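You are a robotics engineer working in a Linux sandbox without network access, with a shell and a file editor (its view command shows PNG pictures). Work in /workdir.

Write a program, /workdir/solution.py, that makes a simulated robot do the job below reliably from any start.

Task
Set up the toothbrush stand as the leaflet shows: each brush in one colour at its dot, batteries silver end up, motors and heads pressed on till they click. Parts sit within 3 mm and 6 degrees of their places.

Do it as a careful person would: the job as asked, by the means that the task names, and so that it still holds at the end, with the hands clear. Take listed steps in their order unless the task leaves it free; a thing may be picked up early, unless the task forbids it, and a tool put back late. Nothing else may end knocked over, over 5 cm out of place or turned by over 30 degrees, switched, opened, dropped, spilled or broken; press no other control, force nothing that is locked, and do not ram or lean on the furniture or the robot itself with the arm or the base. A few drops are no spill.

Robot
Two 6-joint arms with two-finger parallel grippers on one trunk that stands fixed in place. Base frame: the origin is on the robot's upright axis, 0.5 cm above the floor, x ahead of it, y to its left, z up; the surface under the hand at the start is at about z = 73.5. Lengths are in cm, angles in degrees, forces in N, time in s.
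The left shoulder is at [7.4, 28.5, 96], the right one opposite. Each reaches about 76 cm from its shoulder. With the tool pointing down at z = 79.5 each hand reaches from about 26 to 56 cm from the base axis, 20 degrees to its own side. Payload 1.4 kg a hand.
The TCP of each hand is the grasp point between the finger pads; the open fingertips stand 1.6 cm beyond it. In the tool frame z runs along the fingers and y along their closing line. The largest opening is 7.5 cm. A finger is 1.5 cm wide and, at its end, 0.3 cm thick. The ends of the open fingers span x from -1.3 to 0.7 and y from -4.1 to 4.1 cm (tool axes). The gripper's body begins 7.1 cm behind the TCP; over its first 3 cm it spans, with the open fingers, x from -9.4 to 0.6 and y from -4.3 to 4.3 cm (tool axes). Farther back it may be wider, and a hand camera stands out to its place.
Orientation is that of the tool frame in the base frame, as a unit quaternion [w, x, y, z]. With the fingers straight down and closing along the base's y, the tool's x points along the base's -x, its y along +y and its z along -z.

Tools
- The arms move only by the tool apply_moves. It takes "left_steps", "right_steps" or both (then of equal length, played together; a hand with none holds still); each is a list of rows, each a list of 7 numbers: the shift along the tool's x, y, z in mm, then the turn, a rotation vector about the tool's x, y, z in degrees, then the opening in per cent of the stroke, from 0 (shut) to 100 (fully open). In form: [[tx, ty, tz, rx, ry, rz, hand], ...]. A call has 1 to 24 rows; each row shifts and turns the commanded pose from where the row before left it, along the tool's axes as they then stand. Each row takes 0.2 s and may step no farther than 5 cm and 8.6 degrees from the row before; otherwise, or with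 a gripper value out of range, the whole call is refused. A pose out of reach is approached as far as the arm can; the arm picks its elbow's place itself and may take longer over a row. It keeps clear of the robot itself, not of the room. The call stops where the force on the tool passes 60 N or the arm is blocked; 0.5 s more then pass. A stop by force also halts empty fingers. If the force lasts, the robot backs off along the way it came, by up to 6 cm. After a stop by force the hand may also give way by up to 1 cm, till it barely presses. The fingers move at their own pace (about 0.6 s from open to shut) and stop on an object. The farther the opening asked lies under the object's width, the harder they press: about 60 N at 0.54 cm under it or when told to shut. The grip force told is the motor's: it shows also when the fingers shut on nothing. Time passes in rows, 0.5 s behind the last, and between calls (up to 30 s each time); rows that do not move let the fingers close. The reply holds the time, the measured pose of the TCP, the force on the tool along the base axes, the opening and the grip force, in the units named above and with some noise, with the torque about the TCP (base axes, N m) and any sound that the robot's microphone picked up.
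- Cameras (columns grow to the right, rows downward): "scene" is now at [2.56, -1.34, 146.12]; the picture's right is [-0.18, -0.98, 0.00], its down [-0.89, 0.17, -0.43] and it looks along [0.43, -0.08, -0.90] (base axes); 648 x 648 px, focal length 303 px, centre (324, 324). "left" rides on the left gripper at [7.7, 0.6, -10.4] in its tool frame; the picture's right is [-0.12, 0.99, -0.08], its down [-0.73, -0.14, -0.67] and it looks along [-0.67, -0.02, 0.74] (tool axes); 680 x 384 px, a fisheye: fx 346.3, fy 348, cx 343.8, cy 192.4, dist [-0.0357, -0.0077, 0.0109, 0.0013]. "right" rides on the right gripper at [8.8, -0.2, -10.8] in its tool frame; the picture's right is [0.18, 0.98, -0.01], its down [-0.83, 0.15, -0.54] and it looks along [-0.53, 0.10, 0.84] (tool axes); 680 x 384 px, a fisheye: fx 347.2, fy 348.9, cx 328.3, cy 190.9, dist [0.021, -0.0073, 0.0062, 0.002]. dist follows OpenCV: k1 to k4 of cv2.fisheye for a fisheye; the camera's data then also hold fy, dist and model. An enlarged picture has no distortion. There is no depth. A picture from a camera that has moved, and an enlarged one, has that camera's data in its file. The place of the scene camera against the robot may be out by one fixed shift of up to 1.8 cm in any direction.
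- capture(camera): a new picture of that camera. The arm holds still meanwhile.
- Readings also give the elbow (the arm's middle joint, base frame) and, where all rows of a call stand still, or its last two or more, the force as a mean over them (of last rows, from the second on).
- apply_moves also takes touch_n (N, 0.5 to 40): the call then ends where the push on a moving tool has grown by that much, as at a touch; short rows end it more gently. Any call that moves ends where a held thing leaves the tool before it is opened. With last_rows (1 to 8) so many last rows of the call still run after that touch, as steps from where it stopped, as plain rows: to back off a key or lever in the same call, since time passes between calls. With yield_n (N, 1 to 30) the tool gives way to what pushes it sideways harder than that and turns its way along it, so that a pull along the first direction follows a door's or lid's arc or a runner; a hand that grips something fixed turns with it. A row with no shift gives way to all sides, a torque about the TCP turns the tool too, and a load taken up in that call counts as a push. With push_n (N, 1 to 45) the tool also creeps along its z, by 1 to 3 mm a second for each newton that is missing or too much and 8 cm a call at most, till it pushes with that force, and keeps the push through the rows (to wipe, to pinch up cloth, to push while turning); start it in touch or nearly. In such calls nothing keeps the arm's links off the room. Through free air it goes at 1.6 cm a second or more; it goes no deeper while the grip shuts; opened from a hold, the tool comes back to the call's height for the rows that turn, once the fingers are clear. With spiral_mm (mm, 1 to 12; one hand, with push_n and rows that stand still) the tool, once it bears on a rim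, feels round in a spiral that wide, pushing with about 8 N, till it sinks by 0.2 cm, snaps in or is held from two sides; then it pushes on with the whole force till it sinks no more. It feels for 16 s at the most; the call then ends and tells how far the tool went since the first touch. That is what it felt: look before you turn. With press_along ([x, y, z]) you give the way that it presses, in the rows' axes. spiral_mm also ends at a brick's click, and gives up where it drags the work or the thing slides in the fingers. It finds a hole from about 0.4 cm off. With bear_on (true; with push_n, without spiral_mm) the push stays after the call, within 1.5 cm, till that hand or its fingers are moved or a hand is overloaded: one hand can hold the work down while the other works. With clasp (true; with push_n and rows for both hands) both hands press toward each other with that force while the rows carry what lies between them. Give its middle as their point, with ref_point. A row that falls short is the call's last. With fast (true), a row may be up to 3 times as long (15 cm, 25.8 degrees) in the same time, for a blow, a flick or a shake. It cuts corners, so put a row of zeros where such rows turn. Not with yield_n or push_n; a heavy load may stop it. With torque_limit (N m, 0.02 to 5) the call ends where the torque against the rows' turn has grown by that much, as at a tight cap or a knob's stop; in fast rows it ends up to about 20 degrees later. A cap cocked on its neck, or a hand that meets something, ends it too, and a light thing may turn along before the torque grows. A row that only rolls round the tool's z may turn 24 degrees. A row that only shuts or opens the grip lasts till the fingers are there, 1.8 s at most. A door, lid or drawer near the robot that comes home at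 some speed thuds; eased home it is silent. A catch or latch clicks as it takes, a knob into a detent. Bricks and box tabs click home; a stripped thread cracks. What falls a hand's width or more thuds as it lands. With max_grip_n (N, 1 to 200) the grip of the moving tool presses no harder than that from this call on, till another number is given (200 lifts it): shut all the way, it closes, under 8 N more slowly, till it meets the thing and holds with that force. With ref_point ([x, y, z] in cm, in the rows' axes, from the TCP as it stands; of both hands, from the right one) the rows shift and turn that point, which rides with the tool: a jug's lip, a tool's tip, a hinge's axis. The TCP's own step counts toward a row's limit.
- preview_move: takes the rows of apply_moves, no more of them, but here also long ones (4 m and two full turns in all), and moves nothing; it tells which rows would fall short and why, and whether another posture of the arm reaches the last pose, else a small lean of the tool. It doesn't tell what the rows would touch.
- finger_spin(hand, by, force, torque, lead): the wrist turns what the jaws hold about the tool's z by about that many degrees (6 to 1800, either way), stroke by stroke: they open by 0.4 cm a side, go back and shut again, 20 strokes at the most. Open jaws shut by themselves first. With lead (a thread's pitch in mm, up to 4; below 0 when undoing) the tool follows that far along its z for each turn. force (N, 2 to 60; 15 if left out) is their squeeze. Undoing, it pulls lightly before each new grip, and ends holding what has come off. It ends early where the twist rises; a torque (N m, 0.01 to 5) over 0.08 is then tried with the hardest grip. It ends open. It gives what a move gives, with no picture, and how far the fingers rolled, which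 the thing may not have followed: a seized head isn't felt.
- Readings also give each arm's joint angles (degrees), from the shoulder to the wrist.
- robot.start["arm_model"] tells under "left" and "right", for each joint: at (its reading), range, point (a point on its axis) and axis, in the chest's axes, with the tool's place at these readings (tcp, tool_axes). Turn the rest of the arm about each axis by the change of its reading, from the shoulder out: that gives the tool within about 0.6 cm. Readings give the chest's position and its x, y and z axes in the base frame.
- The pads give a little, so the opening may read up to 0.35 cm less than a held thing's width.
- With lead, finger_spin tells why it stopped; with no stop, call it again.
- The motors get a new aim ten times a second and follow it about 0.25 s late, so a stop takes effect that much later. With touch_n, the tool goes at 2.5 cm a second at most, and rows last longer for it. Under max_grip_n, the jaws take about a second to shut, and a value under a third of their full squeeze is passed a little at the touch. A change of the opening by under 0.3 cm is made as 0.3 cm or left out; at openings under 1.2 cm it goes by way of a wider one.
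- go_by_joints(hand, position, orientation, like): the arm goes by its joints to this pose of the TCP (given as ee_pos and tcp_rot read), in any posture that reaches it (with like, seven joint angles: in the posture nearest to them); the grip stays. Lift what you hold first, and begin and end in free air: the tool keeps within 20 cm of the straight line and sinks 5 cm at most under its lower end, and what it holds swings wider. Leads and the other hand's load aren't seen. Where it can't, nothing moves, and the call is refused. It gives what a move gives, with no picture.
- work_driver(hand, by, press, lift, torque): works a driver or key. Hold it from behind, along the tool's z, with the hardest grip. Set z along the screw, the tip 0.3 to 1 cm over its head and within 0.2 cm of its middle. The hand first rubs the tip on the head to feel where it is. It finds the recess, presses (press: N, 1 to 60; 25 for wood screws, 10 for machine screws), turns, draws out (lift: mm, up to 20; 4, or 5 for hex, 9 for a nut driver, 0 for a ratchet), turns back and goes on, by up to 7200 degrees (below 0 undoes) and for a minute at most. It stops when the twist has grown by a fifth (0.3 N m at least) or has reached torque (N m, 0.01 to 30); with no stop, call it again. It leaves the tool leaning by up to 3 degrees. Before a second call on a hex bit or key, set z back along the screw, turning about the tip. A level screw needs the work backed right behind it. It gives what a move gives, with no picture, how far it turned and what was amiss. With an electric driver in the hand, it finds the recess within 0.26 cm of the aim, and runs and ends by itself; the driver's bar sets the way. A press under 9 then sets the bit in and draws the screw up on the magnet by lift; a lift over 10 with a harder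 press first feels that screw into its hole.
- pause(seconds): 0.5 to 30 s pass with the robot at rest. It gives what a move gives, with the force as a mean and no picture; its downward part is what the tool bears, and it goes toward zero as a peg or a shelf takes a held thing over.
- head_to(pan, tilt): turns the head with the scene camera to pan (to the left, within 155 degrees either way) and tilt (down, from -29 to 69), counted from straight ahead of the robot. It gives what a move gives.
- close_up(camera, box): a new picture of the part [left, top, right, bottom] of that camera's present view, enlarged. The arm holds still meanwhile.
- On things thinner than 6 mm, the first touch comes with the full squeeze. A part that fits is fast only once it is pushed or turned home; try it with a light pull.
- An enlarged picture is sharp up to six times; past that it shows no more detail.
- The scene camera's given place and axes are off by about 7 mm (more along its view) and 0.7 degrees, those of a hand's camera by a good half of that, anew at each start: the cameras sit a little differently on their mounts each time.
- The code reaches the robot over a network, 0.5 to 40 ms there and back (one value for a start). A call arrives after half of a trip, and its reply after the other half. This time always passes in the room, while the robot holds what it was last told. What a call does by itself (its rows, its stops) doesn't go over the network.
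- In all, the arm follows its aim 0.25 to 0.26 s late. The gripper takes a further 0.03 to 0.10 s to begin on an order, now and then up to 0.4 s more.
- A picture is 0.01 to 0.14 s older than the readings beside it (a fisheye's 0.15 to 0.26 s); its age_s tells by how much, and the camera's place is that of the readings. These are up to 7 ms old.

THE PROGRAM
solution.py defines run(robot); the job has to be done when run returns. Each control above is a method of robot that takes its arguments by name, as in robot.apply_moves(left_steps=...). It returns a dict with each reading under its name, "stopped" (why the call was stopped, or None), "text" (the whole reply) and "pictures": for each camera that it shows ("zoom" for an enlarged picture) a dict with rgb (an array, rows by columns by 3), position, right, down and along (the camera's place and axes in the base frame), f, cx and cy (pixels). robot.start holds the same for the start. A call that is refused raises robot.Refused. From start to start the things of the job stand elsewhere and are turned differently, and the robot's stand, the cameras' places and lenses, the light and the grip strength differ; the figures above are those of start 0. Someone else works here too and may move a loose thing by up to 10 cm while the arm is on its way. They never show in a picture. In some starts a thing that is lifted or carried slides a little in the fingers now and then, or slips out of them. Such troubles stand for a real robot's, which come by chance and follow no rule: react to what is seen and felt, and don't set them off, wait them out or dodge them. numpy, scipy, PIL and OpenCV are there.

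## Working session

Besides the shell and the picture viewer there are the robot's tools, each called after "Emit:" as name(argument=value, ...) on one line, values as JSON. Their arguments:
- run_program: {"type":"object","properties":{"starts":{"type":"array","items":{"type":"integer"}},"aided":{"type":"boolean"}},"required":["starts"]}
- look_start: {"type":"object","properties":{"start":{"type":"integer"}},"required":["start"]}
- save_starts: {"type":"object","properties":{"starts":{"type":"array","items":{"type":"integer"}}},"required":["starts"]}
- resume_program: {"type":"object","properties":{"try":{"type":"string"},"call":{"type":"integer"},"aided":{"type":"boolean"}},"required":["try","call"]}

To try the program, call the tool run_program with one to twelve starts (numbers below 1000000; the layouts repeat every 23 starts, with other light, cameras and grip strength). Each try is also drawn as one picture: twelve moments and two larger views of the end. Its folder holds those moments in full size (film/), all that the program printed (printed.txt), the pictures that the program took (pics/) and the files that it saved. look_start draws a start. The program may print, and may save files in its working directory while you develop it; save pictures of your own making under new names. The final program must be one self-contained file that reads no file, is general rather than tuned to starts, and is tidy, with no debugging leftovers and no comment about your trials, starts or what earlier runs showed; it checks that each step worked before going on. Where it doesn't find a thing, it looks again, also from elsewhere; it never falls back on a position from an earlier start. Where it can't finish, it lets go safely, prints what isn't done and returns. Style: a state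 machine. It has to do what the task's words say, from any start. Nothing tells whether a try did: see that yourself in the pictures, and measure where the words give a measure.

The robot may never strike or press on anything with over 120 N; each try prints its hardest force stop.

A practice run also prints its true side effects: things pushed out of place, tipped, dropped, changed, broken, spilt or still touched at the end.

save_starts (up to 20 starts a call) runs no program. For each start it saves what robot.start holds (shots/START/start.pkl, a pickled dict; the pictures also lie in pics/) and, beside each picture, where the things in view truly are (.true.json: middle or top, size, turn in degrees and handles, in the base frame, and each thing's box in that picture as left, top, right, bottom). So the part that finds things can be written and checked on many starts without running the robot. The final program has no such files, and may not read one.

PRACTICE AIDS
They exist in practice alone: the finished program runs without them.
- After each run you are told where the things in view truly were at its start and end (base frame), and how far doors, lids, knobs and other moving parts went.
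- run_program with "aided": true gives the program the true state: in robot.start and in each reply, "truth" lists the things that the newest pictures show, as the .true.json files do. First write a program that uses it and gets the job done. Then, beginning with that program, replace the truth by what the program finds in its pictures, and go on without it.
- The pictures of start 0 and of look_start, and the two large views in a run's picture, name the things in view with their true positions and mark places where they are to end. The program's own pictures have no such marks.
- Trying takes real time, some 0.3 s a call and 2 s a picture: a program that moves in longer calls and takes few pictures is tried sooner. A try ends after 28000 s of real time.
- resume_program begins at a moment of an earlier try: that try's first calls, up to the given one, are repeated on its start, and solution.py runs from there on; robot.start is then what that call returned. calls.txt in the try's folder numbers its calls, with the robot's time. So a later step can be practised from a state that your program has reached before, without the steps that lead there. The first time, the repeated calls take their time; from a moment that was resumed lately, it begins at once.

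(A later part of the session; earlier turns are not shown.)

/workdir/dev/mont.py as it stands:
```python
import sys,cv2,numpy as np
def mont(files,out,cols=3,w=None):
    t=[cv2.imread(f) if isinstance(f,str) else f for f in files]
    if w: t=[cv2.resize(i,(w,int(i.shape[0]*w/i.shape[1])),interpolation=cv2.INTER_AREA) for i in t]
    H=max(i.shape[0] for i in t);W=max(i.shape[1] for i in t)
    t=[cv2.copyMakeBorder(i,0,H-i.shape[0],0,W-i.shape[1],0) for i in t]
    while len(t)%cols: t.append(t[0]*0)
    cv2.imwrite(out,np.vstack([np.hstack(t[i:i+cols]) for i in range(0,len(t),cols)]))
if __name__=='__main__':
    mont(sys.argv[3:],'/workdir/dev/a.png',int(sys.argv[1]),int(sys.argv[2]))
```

```bash
cd /workdir && cat src/i_track.py src/z_dbg.py; cat dev/lib.py
```

```text
# ------------------------------------------------ following parts close up

def trust(view, point):
    """The information that a view gives on a point. Along the line of sight there is only the apparent size to go by."""
    line = point - view.eye
    return np.linalg.inv(view.error ** 2 * np.eye(3) + 0.02 ** 2 * np.outer(line, line))


def best_fit(views, part, others, poses, information, reach, keep=2, prior=None):
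    """Fits the part from the most likely of some poses, and leaves it at the best fit. Returns its share of edges."""
    def promise(view):
        k = max(1, round(0.35 * reach / view.pixel_size(part.middle)))
        return best_shift([Outline(view, part, others, 2.0 * k, 0.8 * k)], k, k)[1]

    scores, fits = [], []
    for part.pose in poses:
        scores.append(sum(map(promise, views)) if len(poses) > keep else 0)
    for i in np.argsort(scores)[-keep:]:
        part.pose = poses[i]
        fit = Fit().loosen(part, information(part), prior)
        for view in map(copy.copy, views):
            fit.loosen(view, block_diag(trust(view, part.middle), 1e9 * np.eye(3))).watch([view], [part], others)
        fits.append((fit.solve(narrowing(views[0], part.middle, reach)).share(part), part.pose))
    share, part.pose = max(fits, key=lambda found: found[0])
    return share


def aimed(view, part, others, reach, level):
    """The part's pose, shifted by up to reach (cm) so that its outline falls on edges of the picture."""
    pixels = reach / view.pixel_size(part.middle)
    k = math.ceil(pixels / 24)
    shift = best_shift([Outline(view, part, others, 4 + k, 0.8 * k)], pixels, k)[0]
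    return slid(part, view.eye, view.rays(view.project(part.middle) + shift), level)


def track_loose(view, part, others, reach=2.4):
    """Fits a part that rests on the table to a view, within reach (cm) of where it was. Tells whether it is there."""
    def patch():
        return Patch(view, part.colour, part.point(part.kind.patch * UP), 2.1 * part.kind.length)

    before = part.pose
    poses = [before, aimed(view, part, others, reach, 10 * reach ** 2)]
    patch().lay(part, round(5 * reach))
    share = best_fit([view], part, others, [*poses, part.pose], lambda p: resting(p, 0.5, 0.25), 0.35, 3)
    if part.kind.period and reach > 1:
        turns = frame(about(2, np.arange(0, part.kind.period, 10) * DEG - part.kind.period * DEG / 2))
        share = best_fit([view], part, others, part.pose @ turns, lambda p: resting(p, 0.5, 0.25), 0.3, 6)
    found = part.pose
    overlap = patch().lay(part, 2)
    part.pose = found  #DBG
    log('loose', part, overlap, share, difference(part.pose, before) / np.repeat([1, DEG], 3)); show([view], [part], others)  #DBG
    part.pose = found if share > (0.45 if overlap > 0.3 else 0.72) else before
    return part.pose is found


def pivoting(part, point, information):
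    """The leeway of a part's pose, given that of its point."""
    A = np.eye(6)
    A[:3, 3:] = np.cross(np.eye(3), point - part.pose[:3, 3]).T
    return A.T @ information @ A


def track_held(views, pinch, others):
    """Finds how the part sits in the fingers of the hand that took the first view. Tells whether it is there."""
    arm, tool = views[0].arm, views[0].tool
    part, point, expected = arm.held, apply(tool, pinch), tool @ arm.hold

    def give(p):
        return pivoting(p, point, leeway([0.25, 0.1, 0.25], [1.5, 3, 1], tool[:3, :3]))

    def slipped(rolls, pitches, slides):
        return [tool @ frame(about(1, b * DEG) @ about(0, a * DEG), pinch) @ frame(p=d * arm.hold[:3, 2] - pinch) @ arm.hold
                for a, b, d in itertools.product(rolls, pitches, slides)]

    found = [(best_fit(views, part, others, [expected], give, 0.3), part.pose)]
    if found[0][0] < 0.82:
        poses = slipped((-3.5, 0, 3.5), range(-6, 7, 3), (-0.45, 0, 0.45))
        found.append((best_fit(views, part, others, poses, give, 0.3, 3, expected) - 0.03, part.pose))
    if max(share for share, _ in found) < 0.65:
        poses = slipped((0,), range(-36, 37, 6), np.arange(-2.4, 2.5, 0.4))
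        found.append((best_fit(views, part, others, poses, give, 0.5, 6) - 0.15, part.pose))
    share, pose = max(found, key=lambda f: f[0])
    log('held', part, np.array([f[0] for f in found]), difference(inv(tool) @ pose, arm.hold) / np.repeat([1, DEG], 3))  #DBG
    if share > 0.4:
        arm.hold = inv(tool) @ pose
    part.pose = tool @ arm.hold
    show(views, [part], others)  #DBG
    return share > 0.4


def track_placed(views, part, home, others):
    """Finds a part at its place, where it may stand high, turned or askew. Returns its share of edges."""
    kind, lifts = part.kind, np.arange(0, part.kind.entry + 0.3, 0.3)
    poses = [shifted(home, h * UP) for h in lifts]
    poses += [home @ frame(about(2, a * DEG)) for a in range(-kind.period // 2, kind.period // 2, 15)]
    found = [(best_fit(views, part, others, [home], lambda p: leeway([0.08, 0.08, 0.3], [2, 2, 8]), 0.3), part.pose)]
    if found[0][0] < 0.9:
        found.append((best_fit(views, part, others, poses, lambda p: leeway([0.08, 0.08, 0.3], [2, 2, 8]), 0.3, 3) - 0.04, part.pose))
    if max(share for share, _ in found) < 0.6:
        poses = [nudged(home, np.r_[h * UP, a * DEG * heading(b * DEG)])
                 for h in lifts[1::2] for a in (7, 14, 21, 28) for b in range(0, 360, 24)]
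        found.append((best_fit(views, part, others, poses, lambda p: leeway(0.4, [5, 5, 15]), 0.6, 6) - 0.12, part.pose))
    share, part.pose = max(found, key=lambda f: f[0])
    log('check', part, np.array([f[0] for f in found]), difference(part.pose, home) / np.repeat([1, DEG], 3), part.clicked)  #DBG
    show(views, [part], others)  #DBG
    return share


def track_stand(view, stand, mounted, others, reach):
    """Sets the pose of a hand's view by the stand and the parts on it, searching wider than reach (cm) if need be.
    Tells whether that worked."""
    given, bodies = view.pose, [stand, *mounted]
    found = [(0.4, given)]
    for reach, doubt in ((reach, 0), (reach + 1.2, 0.03), (reach + 2.2, 0.06)):
        view.pose, pixels = given, reach / view.pixel_size(view.focus)
        if reach > 0.4:
            aim_view(view, bodies, others, pixels, math.ceil(pixels / 10))
        fit = Fit().loosen(view, leeway(0.4 * reach, 1.0 * reach), given).watch([view], bodies, others)
        good, count = sum(fit.solve(narrowing(view, view.focus, min(reach, 0.45))).support.values())
        log('stand', view.arm.side, good, count, difference(view.pose, given) / np.repeat([1, DEG], 3), 'wide' * bool(doubt))  #DBG
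        found.append((good / max(count, 100) - doubt, view.pose))
        if found[-1][0] > 0.6 or count < 40:
            break
    view.pose = max(found, key=lambda f: f[0])[1]
    return view.pose is not given


def track_base(view, base, others):
    """Shifts a view so that it shows one part on the stand just where it is; the parts have some play there."""
    given = view.pose
    fit = Fit().loosen(view, leeway(0.1, 0.002)).watch([view], [base], [b for b in others if b is not base])
    good, count = fit.solve(narrowing(view, view.focus, 0.2, 3)).support[id(base)]
    log('base', view.eye - given[:3, 3], good, count)  #DBG
    if good < max(70, 0.6 * count):
        view.pose, view.error = given, 0.2


import pickle, time, resource
np.set_printoptions(precision=2, suppress=True, linewidth=200)
DBG = dict(n=0, file=None, t0=time.time())


def log(*a):
    if DBG['file'] is None:
        DBG['file'] = open('log.txt', 'w')
    print('[%d]' % DBG['n'], *[('%.2f' % x if isinstance(x, float) else x) for x in a], file=DBG['file'], flush=True)


class Recorder:
    def __init__(s, robot):
        s.r, s.start, s.Refused = robot, robot.start, robot.Refused
        s.f = None if getattr(robot, '__dict__', {}).get('replay') else open('rec.pkl', 'wb')
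        DBG['rec'] = s
        s.rec('start', {}, robot.start)

    def rec(s, name, k, r):
        if s.f:
            d = None if r is None else dict(r, pictures={c: {a: b for a, b in p.items() if a != 'rgb'} for c, p in r['pictures'].items()})
            pickle.dump(dict(n=DBG['n'], name=name, k=k, r=d), s.f); s.f.flush()

    def __getattr__(s, name):
        def call(**k):
            DBG['n'] += 1
            try: r = getattr(s.r, name)(**k)
            except s.Refused as e:
                log('REFUSED', name, str(e)[:200]); s.rec(name, k, None); raise
            s.rec(name, k, r)
            extra = [l for l in r['text'].split('\n') if l and not l.startswith(('left_', 'right_', 'time_s', 'chest', 'head pan')) and 'joints allow' not in l and 'stops so far' not in l]
            if name not in ('capture', 'close_up') and (extra or r['stopped']): log('REPLY', r['stopped'], extra)
            return r
        return call


class JobPickler(pickle.Pickler):
    def persistent_id(s, o):
        if isinstance(o, Recorder): return 'robot'
        if s.light and isinstance(o, np.ndarray) and o.dtype == np.uint8: return o.shape
        if isinstance(o, Kind): return o.name.upper()
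        if isinstance(o, type) and globals().get(o.__name__) is o and o.__name__ not in ('Rotation', 'ConvexHull'): return o.__name__

    def reducer_override(s, o):
        if isinstance(o, View):
            d = dict(o.__dict__, levels={}, glimpses={}, drawn=None, paints=None, open=None, dark=None)
            return (object.__new__, (type(o),), d)
        if type(o).__name__ in globals() and globals()[type(o).__name__] is type(o):
            return (object.__new__, (type(o),), dict(o.__dict__))
        return NotImplemented


class JobUnpickler(pickle.Unpickler):
    def persistent_load(s, k):
        return np.zeros(k, np.uint8) if isinstance(k, tuple) else s.robot if k == 'robot' else globals()[k]


def checkpoint(job, last=False):
    import os
    os.makedirs('ck', exist_ok=True)
    name = 'job.pkl' if last else 'ck/ck_%d.pkl' % DBG['n']
    if last or not os.path.exists(name):
        with open(name, 'wb') as f:
            p = JobPickler(f, 4); p.light = not last; p.dump(job)


def restore(path, robot=None):
    with open(path, 'rb') as f:
        u = JobUnpickler(f); u.robot = robot
        job = u.load()
    w = job.world
    if w and not isinstance(w.leaflet, list): w.leaflet = [] if w.leaflet is None else [Body([Hull(corners(0.004, 1, LEAFLET_SLANT), "white")], w.leaflet @ frame(about(1, LEAFLET_LEAN)), 45)]
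    if w: w.__dict__.setdefault('daring', 0)
    return job


RESUME = None
STOP = None


def show(views, bodies, others):
    for view in views: show1(view, bodies, others)


def show1(view, bodies, others):
    import os
    os.makedirs('ov', exist_ok=True)
    im = view.__dict__.get('drawn')
    if im is None: im = view.rgb[:, :, ::-1].copy()
    for b in bodies:
        o = Outline(view, b, [x for x in (*bodies, *others) if x is not b], 7)
        for u in view.project(o.P): cv2.circle(im, tuple(int(x) for x in np.round(u * 16)), 18, (255, 0, 255) if len(bodies) == 1 else (0, 255, 255), -1, cv2.LINE_AA, 4)
    view.drawn = im
    cv2.imwrite('ov/%d.jpg' % view.__dict__.get('n', DBG['n']), im)


def snap(arm, picture):
    d = norm((arm.reading @ arm.mount)[:3, 3] - picture['position'])
    if d > 0.04: log('moved before picture', d)
    job = DBG.get('job')
    if job and job.world and not job.views:
        with open('ck/v_%d.pkl' % DBG['n'], 'wb') as f:
            p = JobPickler(f, 4); p.light = True; p.dump(job)


def trace(job):
    DBG['job'] = job
    t = max(a.reply['time_s'] for a in job.arms)
    if job.world and not job.views: checkpoint(job)
    if STOP and STOP(job): raise Halt()


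class Halt(BaseException): pass


def debug_run(robot):
    import traceback
    robot = Recorder(robot)
    job = restore(RESUME, robot) if RESUME else Job(robot)
    if RESUME: DBG['n'] = int(RESUME.split('ck_')[1].split('.')[0])
    try: job.run()
    except Halt: log('HALT')
    except Exception: log(traceback.format_exc()); print(traceback.format_exc()[-400:])
import pickle,json,glob,sys,time,os
for _f in sorted(glob.glob('/workdir/src/*.py')): exec(compile(open(_f).read(),_f,'exec'))
sys.path.insert(0,'/workdir/dev')
from mont import mont
DBG['file']=sys.stdout
def quiet(): DBG['file']=open('/dev/null','w')
def draw(view,bodies,others=(),z=1,col=(0,255,255),sp=5):
    im=cv2.resize(view.rgb[:,:,::-1],None,fx=z,fy=z,interpolation=cv2.INTER_CUBIC).copy()
    for b in bodies:
        o=Outline(view,b,[x for x in (*bodies,*others) if x is not b],sp)
        for u in view.project(o.P): cv2.circle(im,tuple(int(x) for x in np.round(((u+.5)*z-.5)*16)),12,col,-1,cv2.LINE_AA,4)
    return im
def records(run):
    out=[]
    with open(run+'/rec.pkl','rb') as f:
        while True:
            try: out.append(pickle.load(f))
            except EOFError: break
    fs=sorted((f for f in glob.glob(run+'/pics/*.png') if not os.path.basename(f).startswith('000_')),key=lambda f:int(os.path.basename(f).split('_')[0]))
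    es=[e for e in out[1:] if e['r'] and e['r']['pictures']]
    for e,f in zip(es,fs[len(fs)-len(es):]): e['file']=f
    return out
class End(BaseException): pass
class Replay:
    class Refused(Exception): pass
    def __init__(s,run):
        s.replay=True; s.run=run; s.L=records(run); s.i=0; s.start=s.full(s.L[0])
    def full(s,e):
        r=dict(e['r']); r['pictures']={c:dict(p,rgb=cv2.imread(e.get('file') or '%s/pics/000_%s.png'%(s.run,c))[:,:,::-1].copy()) for c,p in r['pictures'].items()}; return r
    def __getattr__(s,name):
        def call(**k):
            s.i+=1
            if s.i>=len(s.L) or s.L[s.i]['name']!=name: raise End(s.i,name)
            if s.L[s.i]['r'] is None: raise s.Refused()
            return s.full(s.L[s.i])
        return call
def truth(start):
    T={}
    for c in('scene','left','right'):
        for t in json.load(open(f'/workdir/shots/{start%23}/pics/000_{c}.true.json'))['things']:
            if 'centre' in t: T[t['name']+(str([round(c) for c in t['centre'][:2]]) if t['name']=='battery' else '')]=t
    return T
def shape_ba(items,build,par,names,iters=3,reach=2,prior=None):
    """items: (view, body, others, info); frees each body's pose and the named parameters"""
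    for it in range(iters):
        base=build(par); pert=[build({**par,n:par[n]+1e-5}) for n in names]
        H=np.eye(len(names))*4.0; g=np.zeros(len(names)); keep=[]; res=[]
        for v,b,oth,info in items:
            b.shapes=base
            o=Outline(v,b,oth,4.0,1.3)
            if len(o.P)<10: continue
            step=4.0*v.pixel_size(b.point(b.shapes[0].middle))
            off,pw=o.match(1,reach); pk=range(len(off)),(pw**2/(1+(off/(.4*reach))**2)**1.5).argmax(1); off,pw=off[pk],pw[pk]; G=o.gradient(); P0=b.edges(v.eye,step)[0]
            cols=[]
            for s in pert:
                P1=Body(s,b.pose,b.scale).edges(v.eye,step)[0]
                cols.append(((P1-P0)[o.index]*G).sum(1)/1e-5 if P1.shape==P0.shape and np.abs(P1-P0).max()<1e-3 else None)
            if any(c is None for c in cols): continue
            A=np.array(cols).T; J=np.c_[G,np.cross(o.P-b.pose[:3,3],G)]
            w=pw/(1+(off/(0.4*reach))**2)**1.5
            Hi=np.linalg.inv((J.T*w)@J+info); C=(A.T*w)@J
            H+=(A.T*w)@A-C@Hi@C.T; g+=(A.T*w)@off-C@Hi@((J.T*w)@off)
            keep.append((b,Hi,J,w,off,A)); res.append(off[pw>.3])
        d=np.linalg.solve(H,g)
        for n,x in zip(names,d): par[n]+=x
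        for b,Hi,J,w,off,A in keep: b.pose=nudged(b.pose,Hi@((J.T*w)@(off-A@d)))
    sd=np.sqrt(np.diag(np.linalg.inv(H)))
    print(len(keep),'med res %.2f'%np.median(np.abs(np.concatenate(res))),' '.join('%s=%.3f(%.3f)'%(n,par[n],s) for n,s in zip(names,sd)))
    base=build(par)
    for v,b,_,_ in items: b.shapes=base
View.open=None
def true_parts(start):
    out=[]
    for n,t in truth(start).items():
        for k in (HANDLE,BATTERY,MOTOR,HEAD,TUBE,BEAKER):
            if k.name in t['name']:
                c='black' if k is BATTERY else t['name'].split()[0]
                out.append((k,c,np.array(t['centre']),t['yaw'],t['tilt']))
    return out
View.dark=None
_recs={}
def at(run,n):
    """the job at the picture call n, and the view of that call"""
    run=run if run.startswith('/') else glob.glob('/workdir/runs/'+run)[0]
    if run not in _recs: _recs[run]={e['n']:e for e in records(run)}
    job=restore(run+'/ck/v_%d.pkl'%n); e=_recs[run][n]
    arm=job.arms[e['k']['camera']=='right']
    pic=dict(list(e['r']['pictures'].values())[0],rgb=cv2.imread(e['file'])[:,:,::-1].copy())
    v=HandView(pic,arm); v.n=n
    if job.leg: v.focus=job.leg.part.middle
    return job,v
def show(*a): pass
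def tile(ims,cols,w):
    ims=[cv2.resize(i,(w,w*i.shape[0]//i.shape[1]),interpolation=cv2.INTER_AREA) for i in ims]; h=max(i.shape[0] for i in ims)
    ims=[np.pad(i,((0,h-i.shape[0]),(0,0),(0,0))) for i in ims]; ims+=[ims[0]*0]*(-len(ims)%cols)
    cv2.imwrite('/workdir/dev/a.png',np.vstack([np.hstack(ims[i:i+cols]) for i in range(0,len(ims),cols)]))
U=np.repeat([1,DEG],3)
def moves(run,job,side):
    """(n, aim joints, read joints, reply) for each move of an arm"""
    arm=job.arms[side=='right']; aim=arm.aim; out=[]
    for e in records(run):
        if not e['r']: continue
        if e['name']=='go_by_joints' and e['k']['hand']==side:
            w,x,y,z=e['k']['orientation']; aim=frame(Rotation.from_quat([x,y,z,w]).as_matrix(),e['k']['position'])
        elif e['name']=='apply_moves' and side+'_steps' in e['k']:
            for r in e['k'][side+'_steps']: aim=aim@frame(rot(np.radians(r[3:6])),np.array(r[:3])/10)
        else: continue
        out.append((e['n'],arm.kin.inverse(aim)[0],arm.kin.inverse(read_pose(e['r'],side))[0],e['r']))
    return out
def read_pose(reply, side):
    w, x, y, z = reply[side + "_tcp_rot"]
    return frame(Rotation.from_quat([x, y, z, w]).as_matrix(), reply[side + "_ee_pos"])
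def history(run,pat=''):
    last={}
    for e in records(run if run.startswith('/') else glob.glob('/workdir/runs/'+run)[0]):
        for t in (e['r'] or {}).get('truth') or []:
            if 'centre' not in t or pat not in t['name']: continue
            v=np.r_[t['centre'],t['tilt']/20,t['yaw']/20 if t['name'].endswith(('stand','head','tube')) else 0]
            if not any(np.abs(v-o).max()<.15 for o in last.setdefault(t['name'],[])[-(6 if t['name']=='battery' else 1):]):
                last[t['name']].append(v); print(e['n'],t['name'],t['centre'],t['yaw'],t['tilt'],t['foot_top_z'])

def true_at(run,n,name):
    run=run if run.startswith('/') else glob.glob('/workdir/runs/'+run)[0]
    if run not in _recs: _recs[run]={e['n']:e for e in records(run)}
    return [t for t in _recs[run][n]['r']['truth'] if re.search(name,t['name']) and 'centre' in t]
import re
```

```bash
cd /workdir && grep -v "^\[[0-9]*\] creep" runs/023_start21/log.txt | cut -c1-190 | head -150
```

```text
[0] == SURVEY  t=0 real=0 MB=94/94
[23] mount left [0.9  0.93 0.96 0.97 0.96 0.96 0.94 0.97 0.92] [-0.16 -0.03  0.01 -0.04 -0.04  0.02]
[42] mount right [0.77 0.75 0.87 0.84 0.84 0.87 0.85 0.79 0.73] [ 0.4  -0.03  0.27 -0.16  0.02  0.06]
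[42] == CALIBRATE  t=75 real=64 MB=113/122
[42] sight [382 432] [-1.54 -0.17  1.83  1.83 -2.64  0.05]
[42] sight [397 414] [-1.87 -0.55  1.72  2.24 -2.57  0.28]
[42] sight [347 405] [-3.06 -0.29  1.85  2.09 -1.57 -0.5 ]
[42] sight [280 349] [-3.37  1.17  1.51  1.92 -1.05 -0.61]
[42] sight [152 188] [-2.89  1.63  1.67  1.84 -1.21 -0.49]
[42] sight [229 429] [-1.1   1.56  2.08 -2.41  1.27  2.84]
[42] sight [214 379] [-0.05  0.28  2.21 -0.95  2.37  3.07]
[42] sight [131 256] [-1.91 -1.07  0.57 -3.63 -2.44  2.29]
[42] calibration 8 [38.28 -9.17 73.99] -93.68 0.979 sd [0.43 0.35 0.36 0.43 0.65] [-0.87  0.42 -0.22 -0.38 -1.93  2.72] [ 0.67  0.41  0.04  0.56  0.28 -0.12]
[42] sight [382 432] [ 0.09 -0.18  0.27  0.41  0.1   0.18]
[42] sight [397 414] [-0.08 -0.38  0.2   0.43 -0.02  0.09]
[42] sight [348 405] [-0.12 -0.18  0.48  0.54  0.2   0.1 ]
[42] sight [281 349] [-0.09  0.26  0.14 -0.16  0.12  0.06]
[42] sight [149 183] [-0.05  0.35  0.13 -0.13  0.36  0.21]
[42] sight [229 429] [ 0.1   1.63  0.79 -2.11  0.47 -0.96]
[42] sight [213 379] [ 0.14  0.87  0.99 -0.73  1.31 -0.69]
[42] sight [118 256] [-1.28 -0.84 -0.17 -1.18 -1.19 -0.89]
[42] calibration 7 [38.45 -9.33 73.64] -93.49 0.987 sd [0.41 0.33 0.35 0.41 0.63] [-0.71  0.46 -0.17 -0.64 -1.99  2.72] [ 0.47  0.45 -0.01  1.02  0.17 -0.48]
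[44] moved before picture 0.04
[44] sight [640 798] [-0.84 -0.49  0.07  1.08 -0.14  0.29]
[46] sight [688 822] [-0.14  0.61 -0.23  0.06  0.27 -0.3 ]
[48] sight [629 728] [ 0.73 -1.21  0.1   0.84  0.23  0.12]
[54] sight [316 636] [ 2.51  1.78 -0.24 -2.67  0.75 -0.75]
[57] sight [333 719] [ 0.23  0.68 -0.01 -1.42 -0.24 -0.37]
[60] moved before picture 0.04
[60] sight [315 639] [ 2.38  2.09 -0.32 -2.83  0.86 -0.42]
[63] calibration 10 [37.55 -8.9  74.53] -93.53 0.954 sd [0.37 0.32 0.26 0.36 0.26] [-1.    0.57 -0.17 -0.27 -1.91  2.39] [ 0.66  0.45  0.13  1.25 -0.21 -0.36]
[63] == FIND  t=135 real=115 MB=171/186
[63] leaflet 0.28 (array([60.58, -5.73]), -11.0)
[63] sheet -21.00 18.90 0.61039 0.269332 -0.34105802
[63] census red motor 3.85 [59.41 23.55 75.85] False True
[63] census red handle 1.91 [56.65  3.2  77.95] True True
[63] census blue handle 1.78 [50.29 12.31 77.95] True True
[63] census beaker 1.72 [ 40.97 -38.77  78.58] True True
[63] census battery 1.61 [ 61.82 -33.17  76.93] True True
[63] census tube 1.54 [ 31.21 -32.61  80.04] True True
[63] census beaker 1.39 [ 40.76 -44.9   78.64] True False
[63] census green motor 1.38 [35.21 18.36 75.8 ] False True
[63] census green handle 1.10 [50.71 -7.18 77.94] True True
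[63] census blue head 1.02 [ 49.48 -25.67  78.32] True True
[63] census battery 1.01 [ 46.85 -40.71  76.94] True True
[63] census blue motor 0.97 [42.99 19.74 75.79] False True
[63] census green head 0.88 [ 50.38 -33.6   78.32] True True
[63] census red head 0.79 [ 52.47 -22.07  78.32] True True
[63] census green motor 0.76 [35.07 24.82 75.82] False False
[63] census battery 0.72 [ 56.98 -31.03  76.94] True True
[63] census blue handle 0.71 [50.26 18.77 77.94] True False
[63] census battery 0.62 [ 63.03 -33.2   76.93] True False
[63] census green handle 0.32 [ 51.01 -12.99  77.95] True False
[63] census battery 0.27 [ 45.53 -27.32  75.18] False False
[63] census blue motor 0.24 [42.53 26.17 75.82] False False
[63] census blue head 0.24 [ 49.1  -31.49  78.34] True False
[63] census battery 0.22 [14.73  1.27 75.23] False False
[63] census battery 0.21 [95.02 35.08 75.31] False False
[63] census battery 0.21 [64.49 52.21 75.24] False False
[63] census red head 0.17 [ 52.16 -27.88  78.33] True False
[63] == CHOOSE  t=135 real=195 MB=218/233
[63] leg blue handle left cost 1.40 g 15.00 0.70 skew 0.00 0 [38.04 -4.4  76.05]
[63] == APPROACH blue handle t=135 real=195 MB=221/233
[67] loose blue handle 0.89 0.89 [-0.27  0.24  0.06  0.22 -0.19 -1.76]
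[67] == GRASP blue handle t=172 real=211 MB=222/257
[70] poise 2 [3, 4] [0.   0.08] 0.99 fold 64.24
[71] dipped [0.08 0.05 0.3 ] 1.58
[72] dipped [0.01 0.07 0.07] 1.67
[73] moved before picture 0.04
[73] loose blue handle 0.93 0.87 [ 0.14 -0.06  0.13 -0.32 -0.5  -4.88]
[73] grasp miss [-0.13 -0.06 -0.03] gap 5.78
[75] closed 2.43 2.58 27.10
[76] == CARRY blue handle t=183 real=219 MB=224/259
[78] stand left 828 1052 [ 0.18 -0.24 -0.07  0.27  0.45 -0.01] 
[80] stand right 405 719 [ 0.37  0.85  0.22 -1.71  0.84 -0.66] 
[80] stand right 406 719 [ 0.37  0.86  0.23 -1.72  0.84 -0.67] wide
[80] stand right 399 719 [ 0.37  0.85  0.23 -1.71  0.85 -0.66] wide
[80] watch 2 0.75 0.75 32.00
[81] stand left 984 1229 [ 0.    0.01 -0.06 -0.11 -0.07 -0.01] 
[82] stand right 690 1250 [ 0.01  0.14 -0.13  0.16 -0.11  0.04] 
[82] stand right 696 1249 [ 0.01  0.14 -0.15  0.18 -0.11  0.04] wide
[82] stand right 698 1249 [ 0.01  0.14 -0.15  0.18 -0.11  0.04] wide
[82] held blue handle [0.73 0.7 ] [-0.02 -0.04  0.03  0.38 -0.11 -0.04]
[82] == ALIGN blue handle t=190 real=231 MB=236/259
[87] poise 4 [3, 4] [ 0.03 -0.02] -0.31 fold 66.07
[88] moved before picture 0.04
[88] stand left 818 1111 [ 0.03 -0.01 -0.   -0.2  -0.2  -0.13] 
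[89] stand right 772 1260 [-0.   -0.   -0.03  0.05 -0.02  0.02] 
[89] held blue handle [0.72 0.69] [-0.    0.03 -0.06  0.09 -0.06 -0.02]
[89] poised [ 0.08 -0.03] -0.20 tilt [-0.19  0.26]
[97] poise 7 [3, 4] [ 0.02 -0.07] -0.14 fold 65.94
[98] stand left 841 1154 [-0.03  0.01  0.02 -0.05  0.11 -0.1 ] 
[99] stand right 770 1274 [ 0.01  0.02 -0.01 -0.01  0.01 -0.02] 
[99] held blue handle [0.7  0.45] [-0.04 -0.01  0.07 -0.07  0.02  0.01]
[99] poised [-0.   -0.15] -0.19 tilt [0.12 0.45]
[107] poise 7 [3, 4] [0.03 0.01] -0.15 fold 65.86
[108] stand left 834 1128 [ 0.04 -0.03 -0.02  0.01 -0.12  0.07] 
[109] stand right 765 1262 [-0.01 -0.03  0.03  0.   -0.01  0.02] 
[109] held blue handle [0.74 0.48] [ 0.04  0.01  0.    0.02  0.   -0.01]
[109] poised [0.09 0.02] -0.17 tilt [-0.23 -0.01]
[117] poise 7 [3, 4] [0.   0.01] -0.21 fold 65.87
[118] moved before picture 0.05
[118] stand left 811 1100 [-0.    0.01 -0.01 -0.01 -0.01 -0.  ] 
[119] stand right 772 1279 [ 0.01  0.03 -0.01 -0.01  0.01 -0.01] 
[119] held blue handle [0.72 0.69] [-0.06 -0.01  0.   -0.03  0.02  0.01]
[119] poised [ 0.03 -0.03] -0.21 tilt [0.05 0.06]
[119] == INSERT blue handle t=222 real=280 MB=231/259
[120] dipped [-0.02  0.03  0.53] 1.70
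[121] dipped [-0.05  0.01  0.5 ] 2.37
[122] dipped [-0.07  0.02  0.45] 2.81
[123] dipped [-0.07  0.04  0.43] 2.95
[124] stand left 822 1114 [ 0.03  0.03  0.08 -0.03  0.    0.02] 
[125] stand right 791 1280 [-0.01  0.   -0.01  0.02 -0.   -0.  ] 
[125] held blue handle [0.73 0.4 ] [ 0.   -0.01 -0.   -0.04 -0.01  0.01]
[125] seen at [-0.04  0.06 -0.19] False
[126] dipped [ 0.07  0.04 -0.66] -2.17
[127] dipped [ 0.28 -0.15  0.07] -2.06
[127] == ALIGN blue handle t=232 real=294 MB=231/259
[136] poise 7 [3, 4] [-0.04 -0.05] 0.47 fold 65.28
[137] stand left 927 1199 [-0.04 -0.03 -0.03  0.05  0.05  0.01] 
[138] stand right 732 1210 [ 0.   -0.02  0.    0.01  0.    0.01] 
[138] held blue handle [0.65 0.36] [ 0.07  0.   -0.07 -0.03  0.09  0.01]
[138] poised [-0.16  0.  ] 0.48 tilt [0.01 0.47]
[139] poise 1 [3, 4] [ 0.03 -0.01] 0.48 fold 65.29
[140] stand left 909 1195 [-0.02 -0.01  0.01 -0.    0.   -0.02] 
[141] stand right 721 1202 [ 0.01  0.02 -0.02  0.02  0.   -0.01] 
[141] stand right 725 1201 [ 0.01  0.02 -0.02  0.02  0.   -0.01] wide
[141] stand right 723 1201 [ 0.01  0.02 -0.02  0.02  0.   -0.01] wide
[141] held blue handle [0.67 0.64] [ 0.04  0.03 -0.04 -0.01  0.01 -0.01]
[141] poised [-0.01  0.04] 0.52 tilt [-0.38  0.45]
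[141] == INSERT blue handle t=243 real=311 MB=231/259
[142] dipped [-0.09  0.08  0.61] 1.82
[143] dipped [ 0.08 -0.1  -0.08] 1.65
[144] stand left 821 1129 [ 0.03 -0.02 -0.05  0.01 -0.06  0.05] 
[145] stand right 740 1288 [-0.01 -0.    0.03 -0.07 -0.04  0.01] 
[145] stand right 742 1288 [-0.01 -0.01  0.04 -0.08 -0.05  0.01] wide
[145] stand right 742 1288 [-0.01 -0.01  0.04 -0.08 -0.04  0.01] wide
[145] held blue handle [0.73 0.68] [ 0.03 -0.02 -0.04  0.04 -0.13 -0.  ]
[145] seen at [ 0.09 -0.09 -0.79] True
[146] sunk [ 0.1  -0.12 -0.04] tilt [-0.19  0.35] [ 0.27 -0.34  3.48]
[146] == RELEASE blue handle t=250 real=322 MB=231/259
[149] == CHECK blue handle t=256 real=327 MB=231/259
[150] stand left 1056 1214 [-0.18 -0.1   0.03  0.37  0.2  -0.18] 
[151] stand right 670 1124 [-0.02 -0.06  0.08 -0.08  0.02 -0.02] 
[151] stand right 673 1124 [-0.02 -0.06  0.08 -0.08  0.02 -0.02] wide
[151] stand right 672 1124 [-0.02 -0.06  0.08 -0.08  0.02 -0.02] wide
[151] check blue handle [0.56 0.54 0.58] [-0.21  0.31  1.06 -1.79 -2.06  0.65] False
[151] TROUBLE the blue handle isn't home yet
[151] == RECOVER blue handle t=256 real=331 MB=231/259
[154] == CHOOSE blue handle t=263 real=335 MB=231/259
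```

```bash
cd /workdir && python3 dev/mont.py 3 520 runs/023_start21/ov/{78,80,82,89,124,125}.jpg && ls runs/023_start21/pics | head -50 | tr '\n' ' '
```

```text
000_left.json 000_left.png 000_right.json 000_right.png 000_scene.json 000_scene.png 007_left.json 007_left.png 010_left.json 010_left.png 012_left.json 012_left.png 015_left.json 015_left.png 017_left.json 017_left.png 020_left.json 020_left.png 022_left.json 022_left.png 025_left.json 025_left.png 029_left.json 029_left.png 032_right.json 032_right.png 034_right.json 034_right.png 037_right.json 037_right.png 039_right.json 039_right.png 042_right.json 042_right.png 044_right.json 044_right.png 047_right.json 047_right.png 049_right.json 049_right.png 053_right.json 053_right.png 056_zoom.json 056_zoom.png 058_zoom.json 058_zoom.png 061_zoom.json 061_zoom.png 069_zoom.json 069_zoom.png 
```

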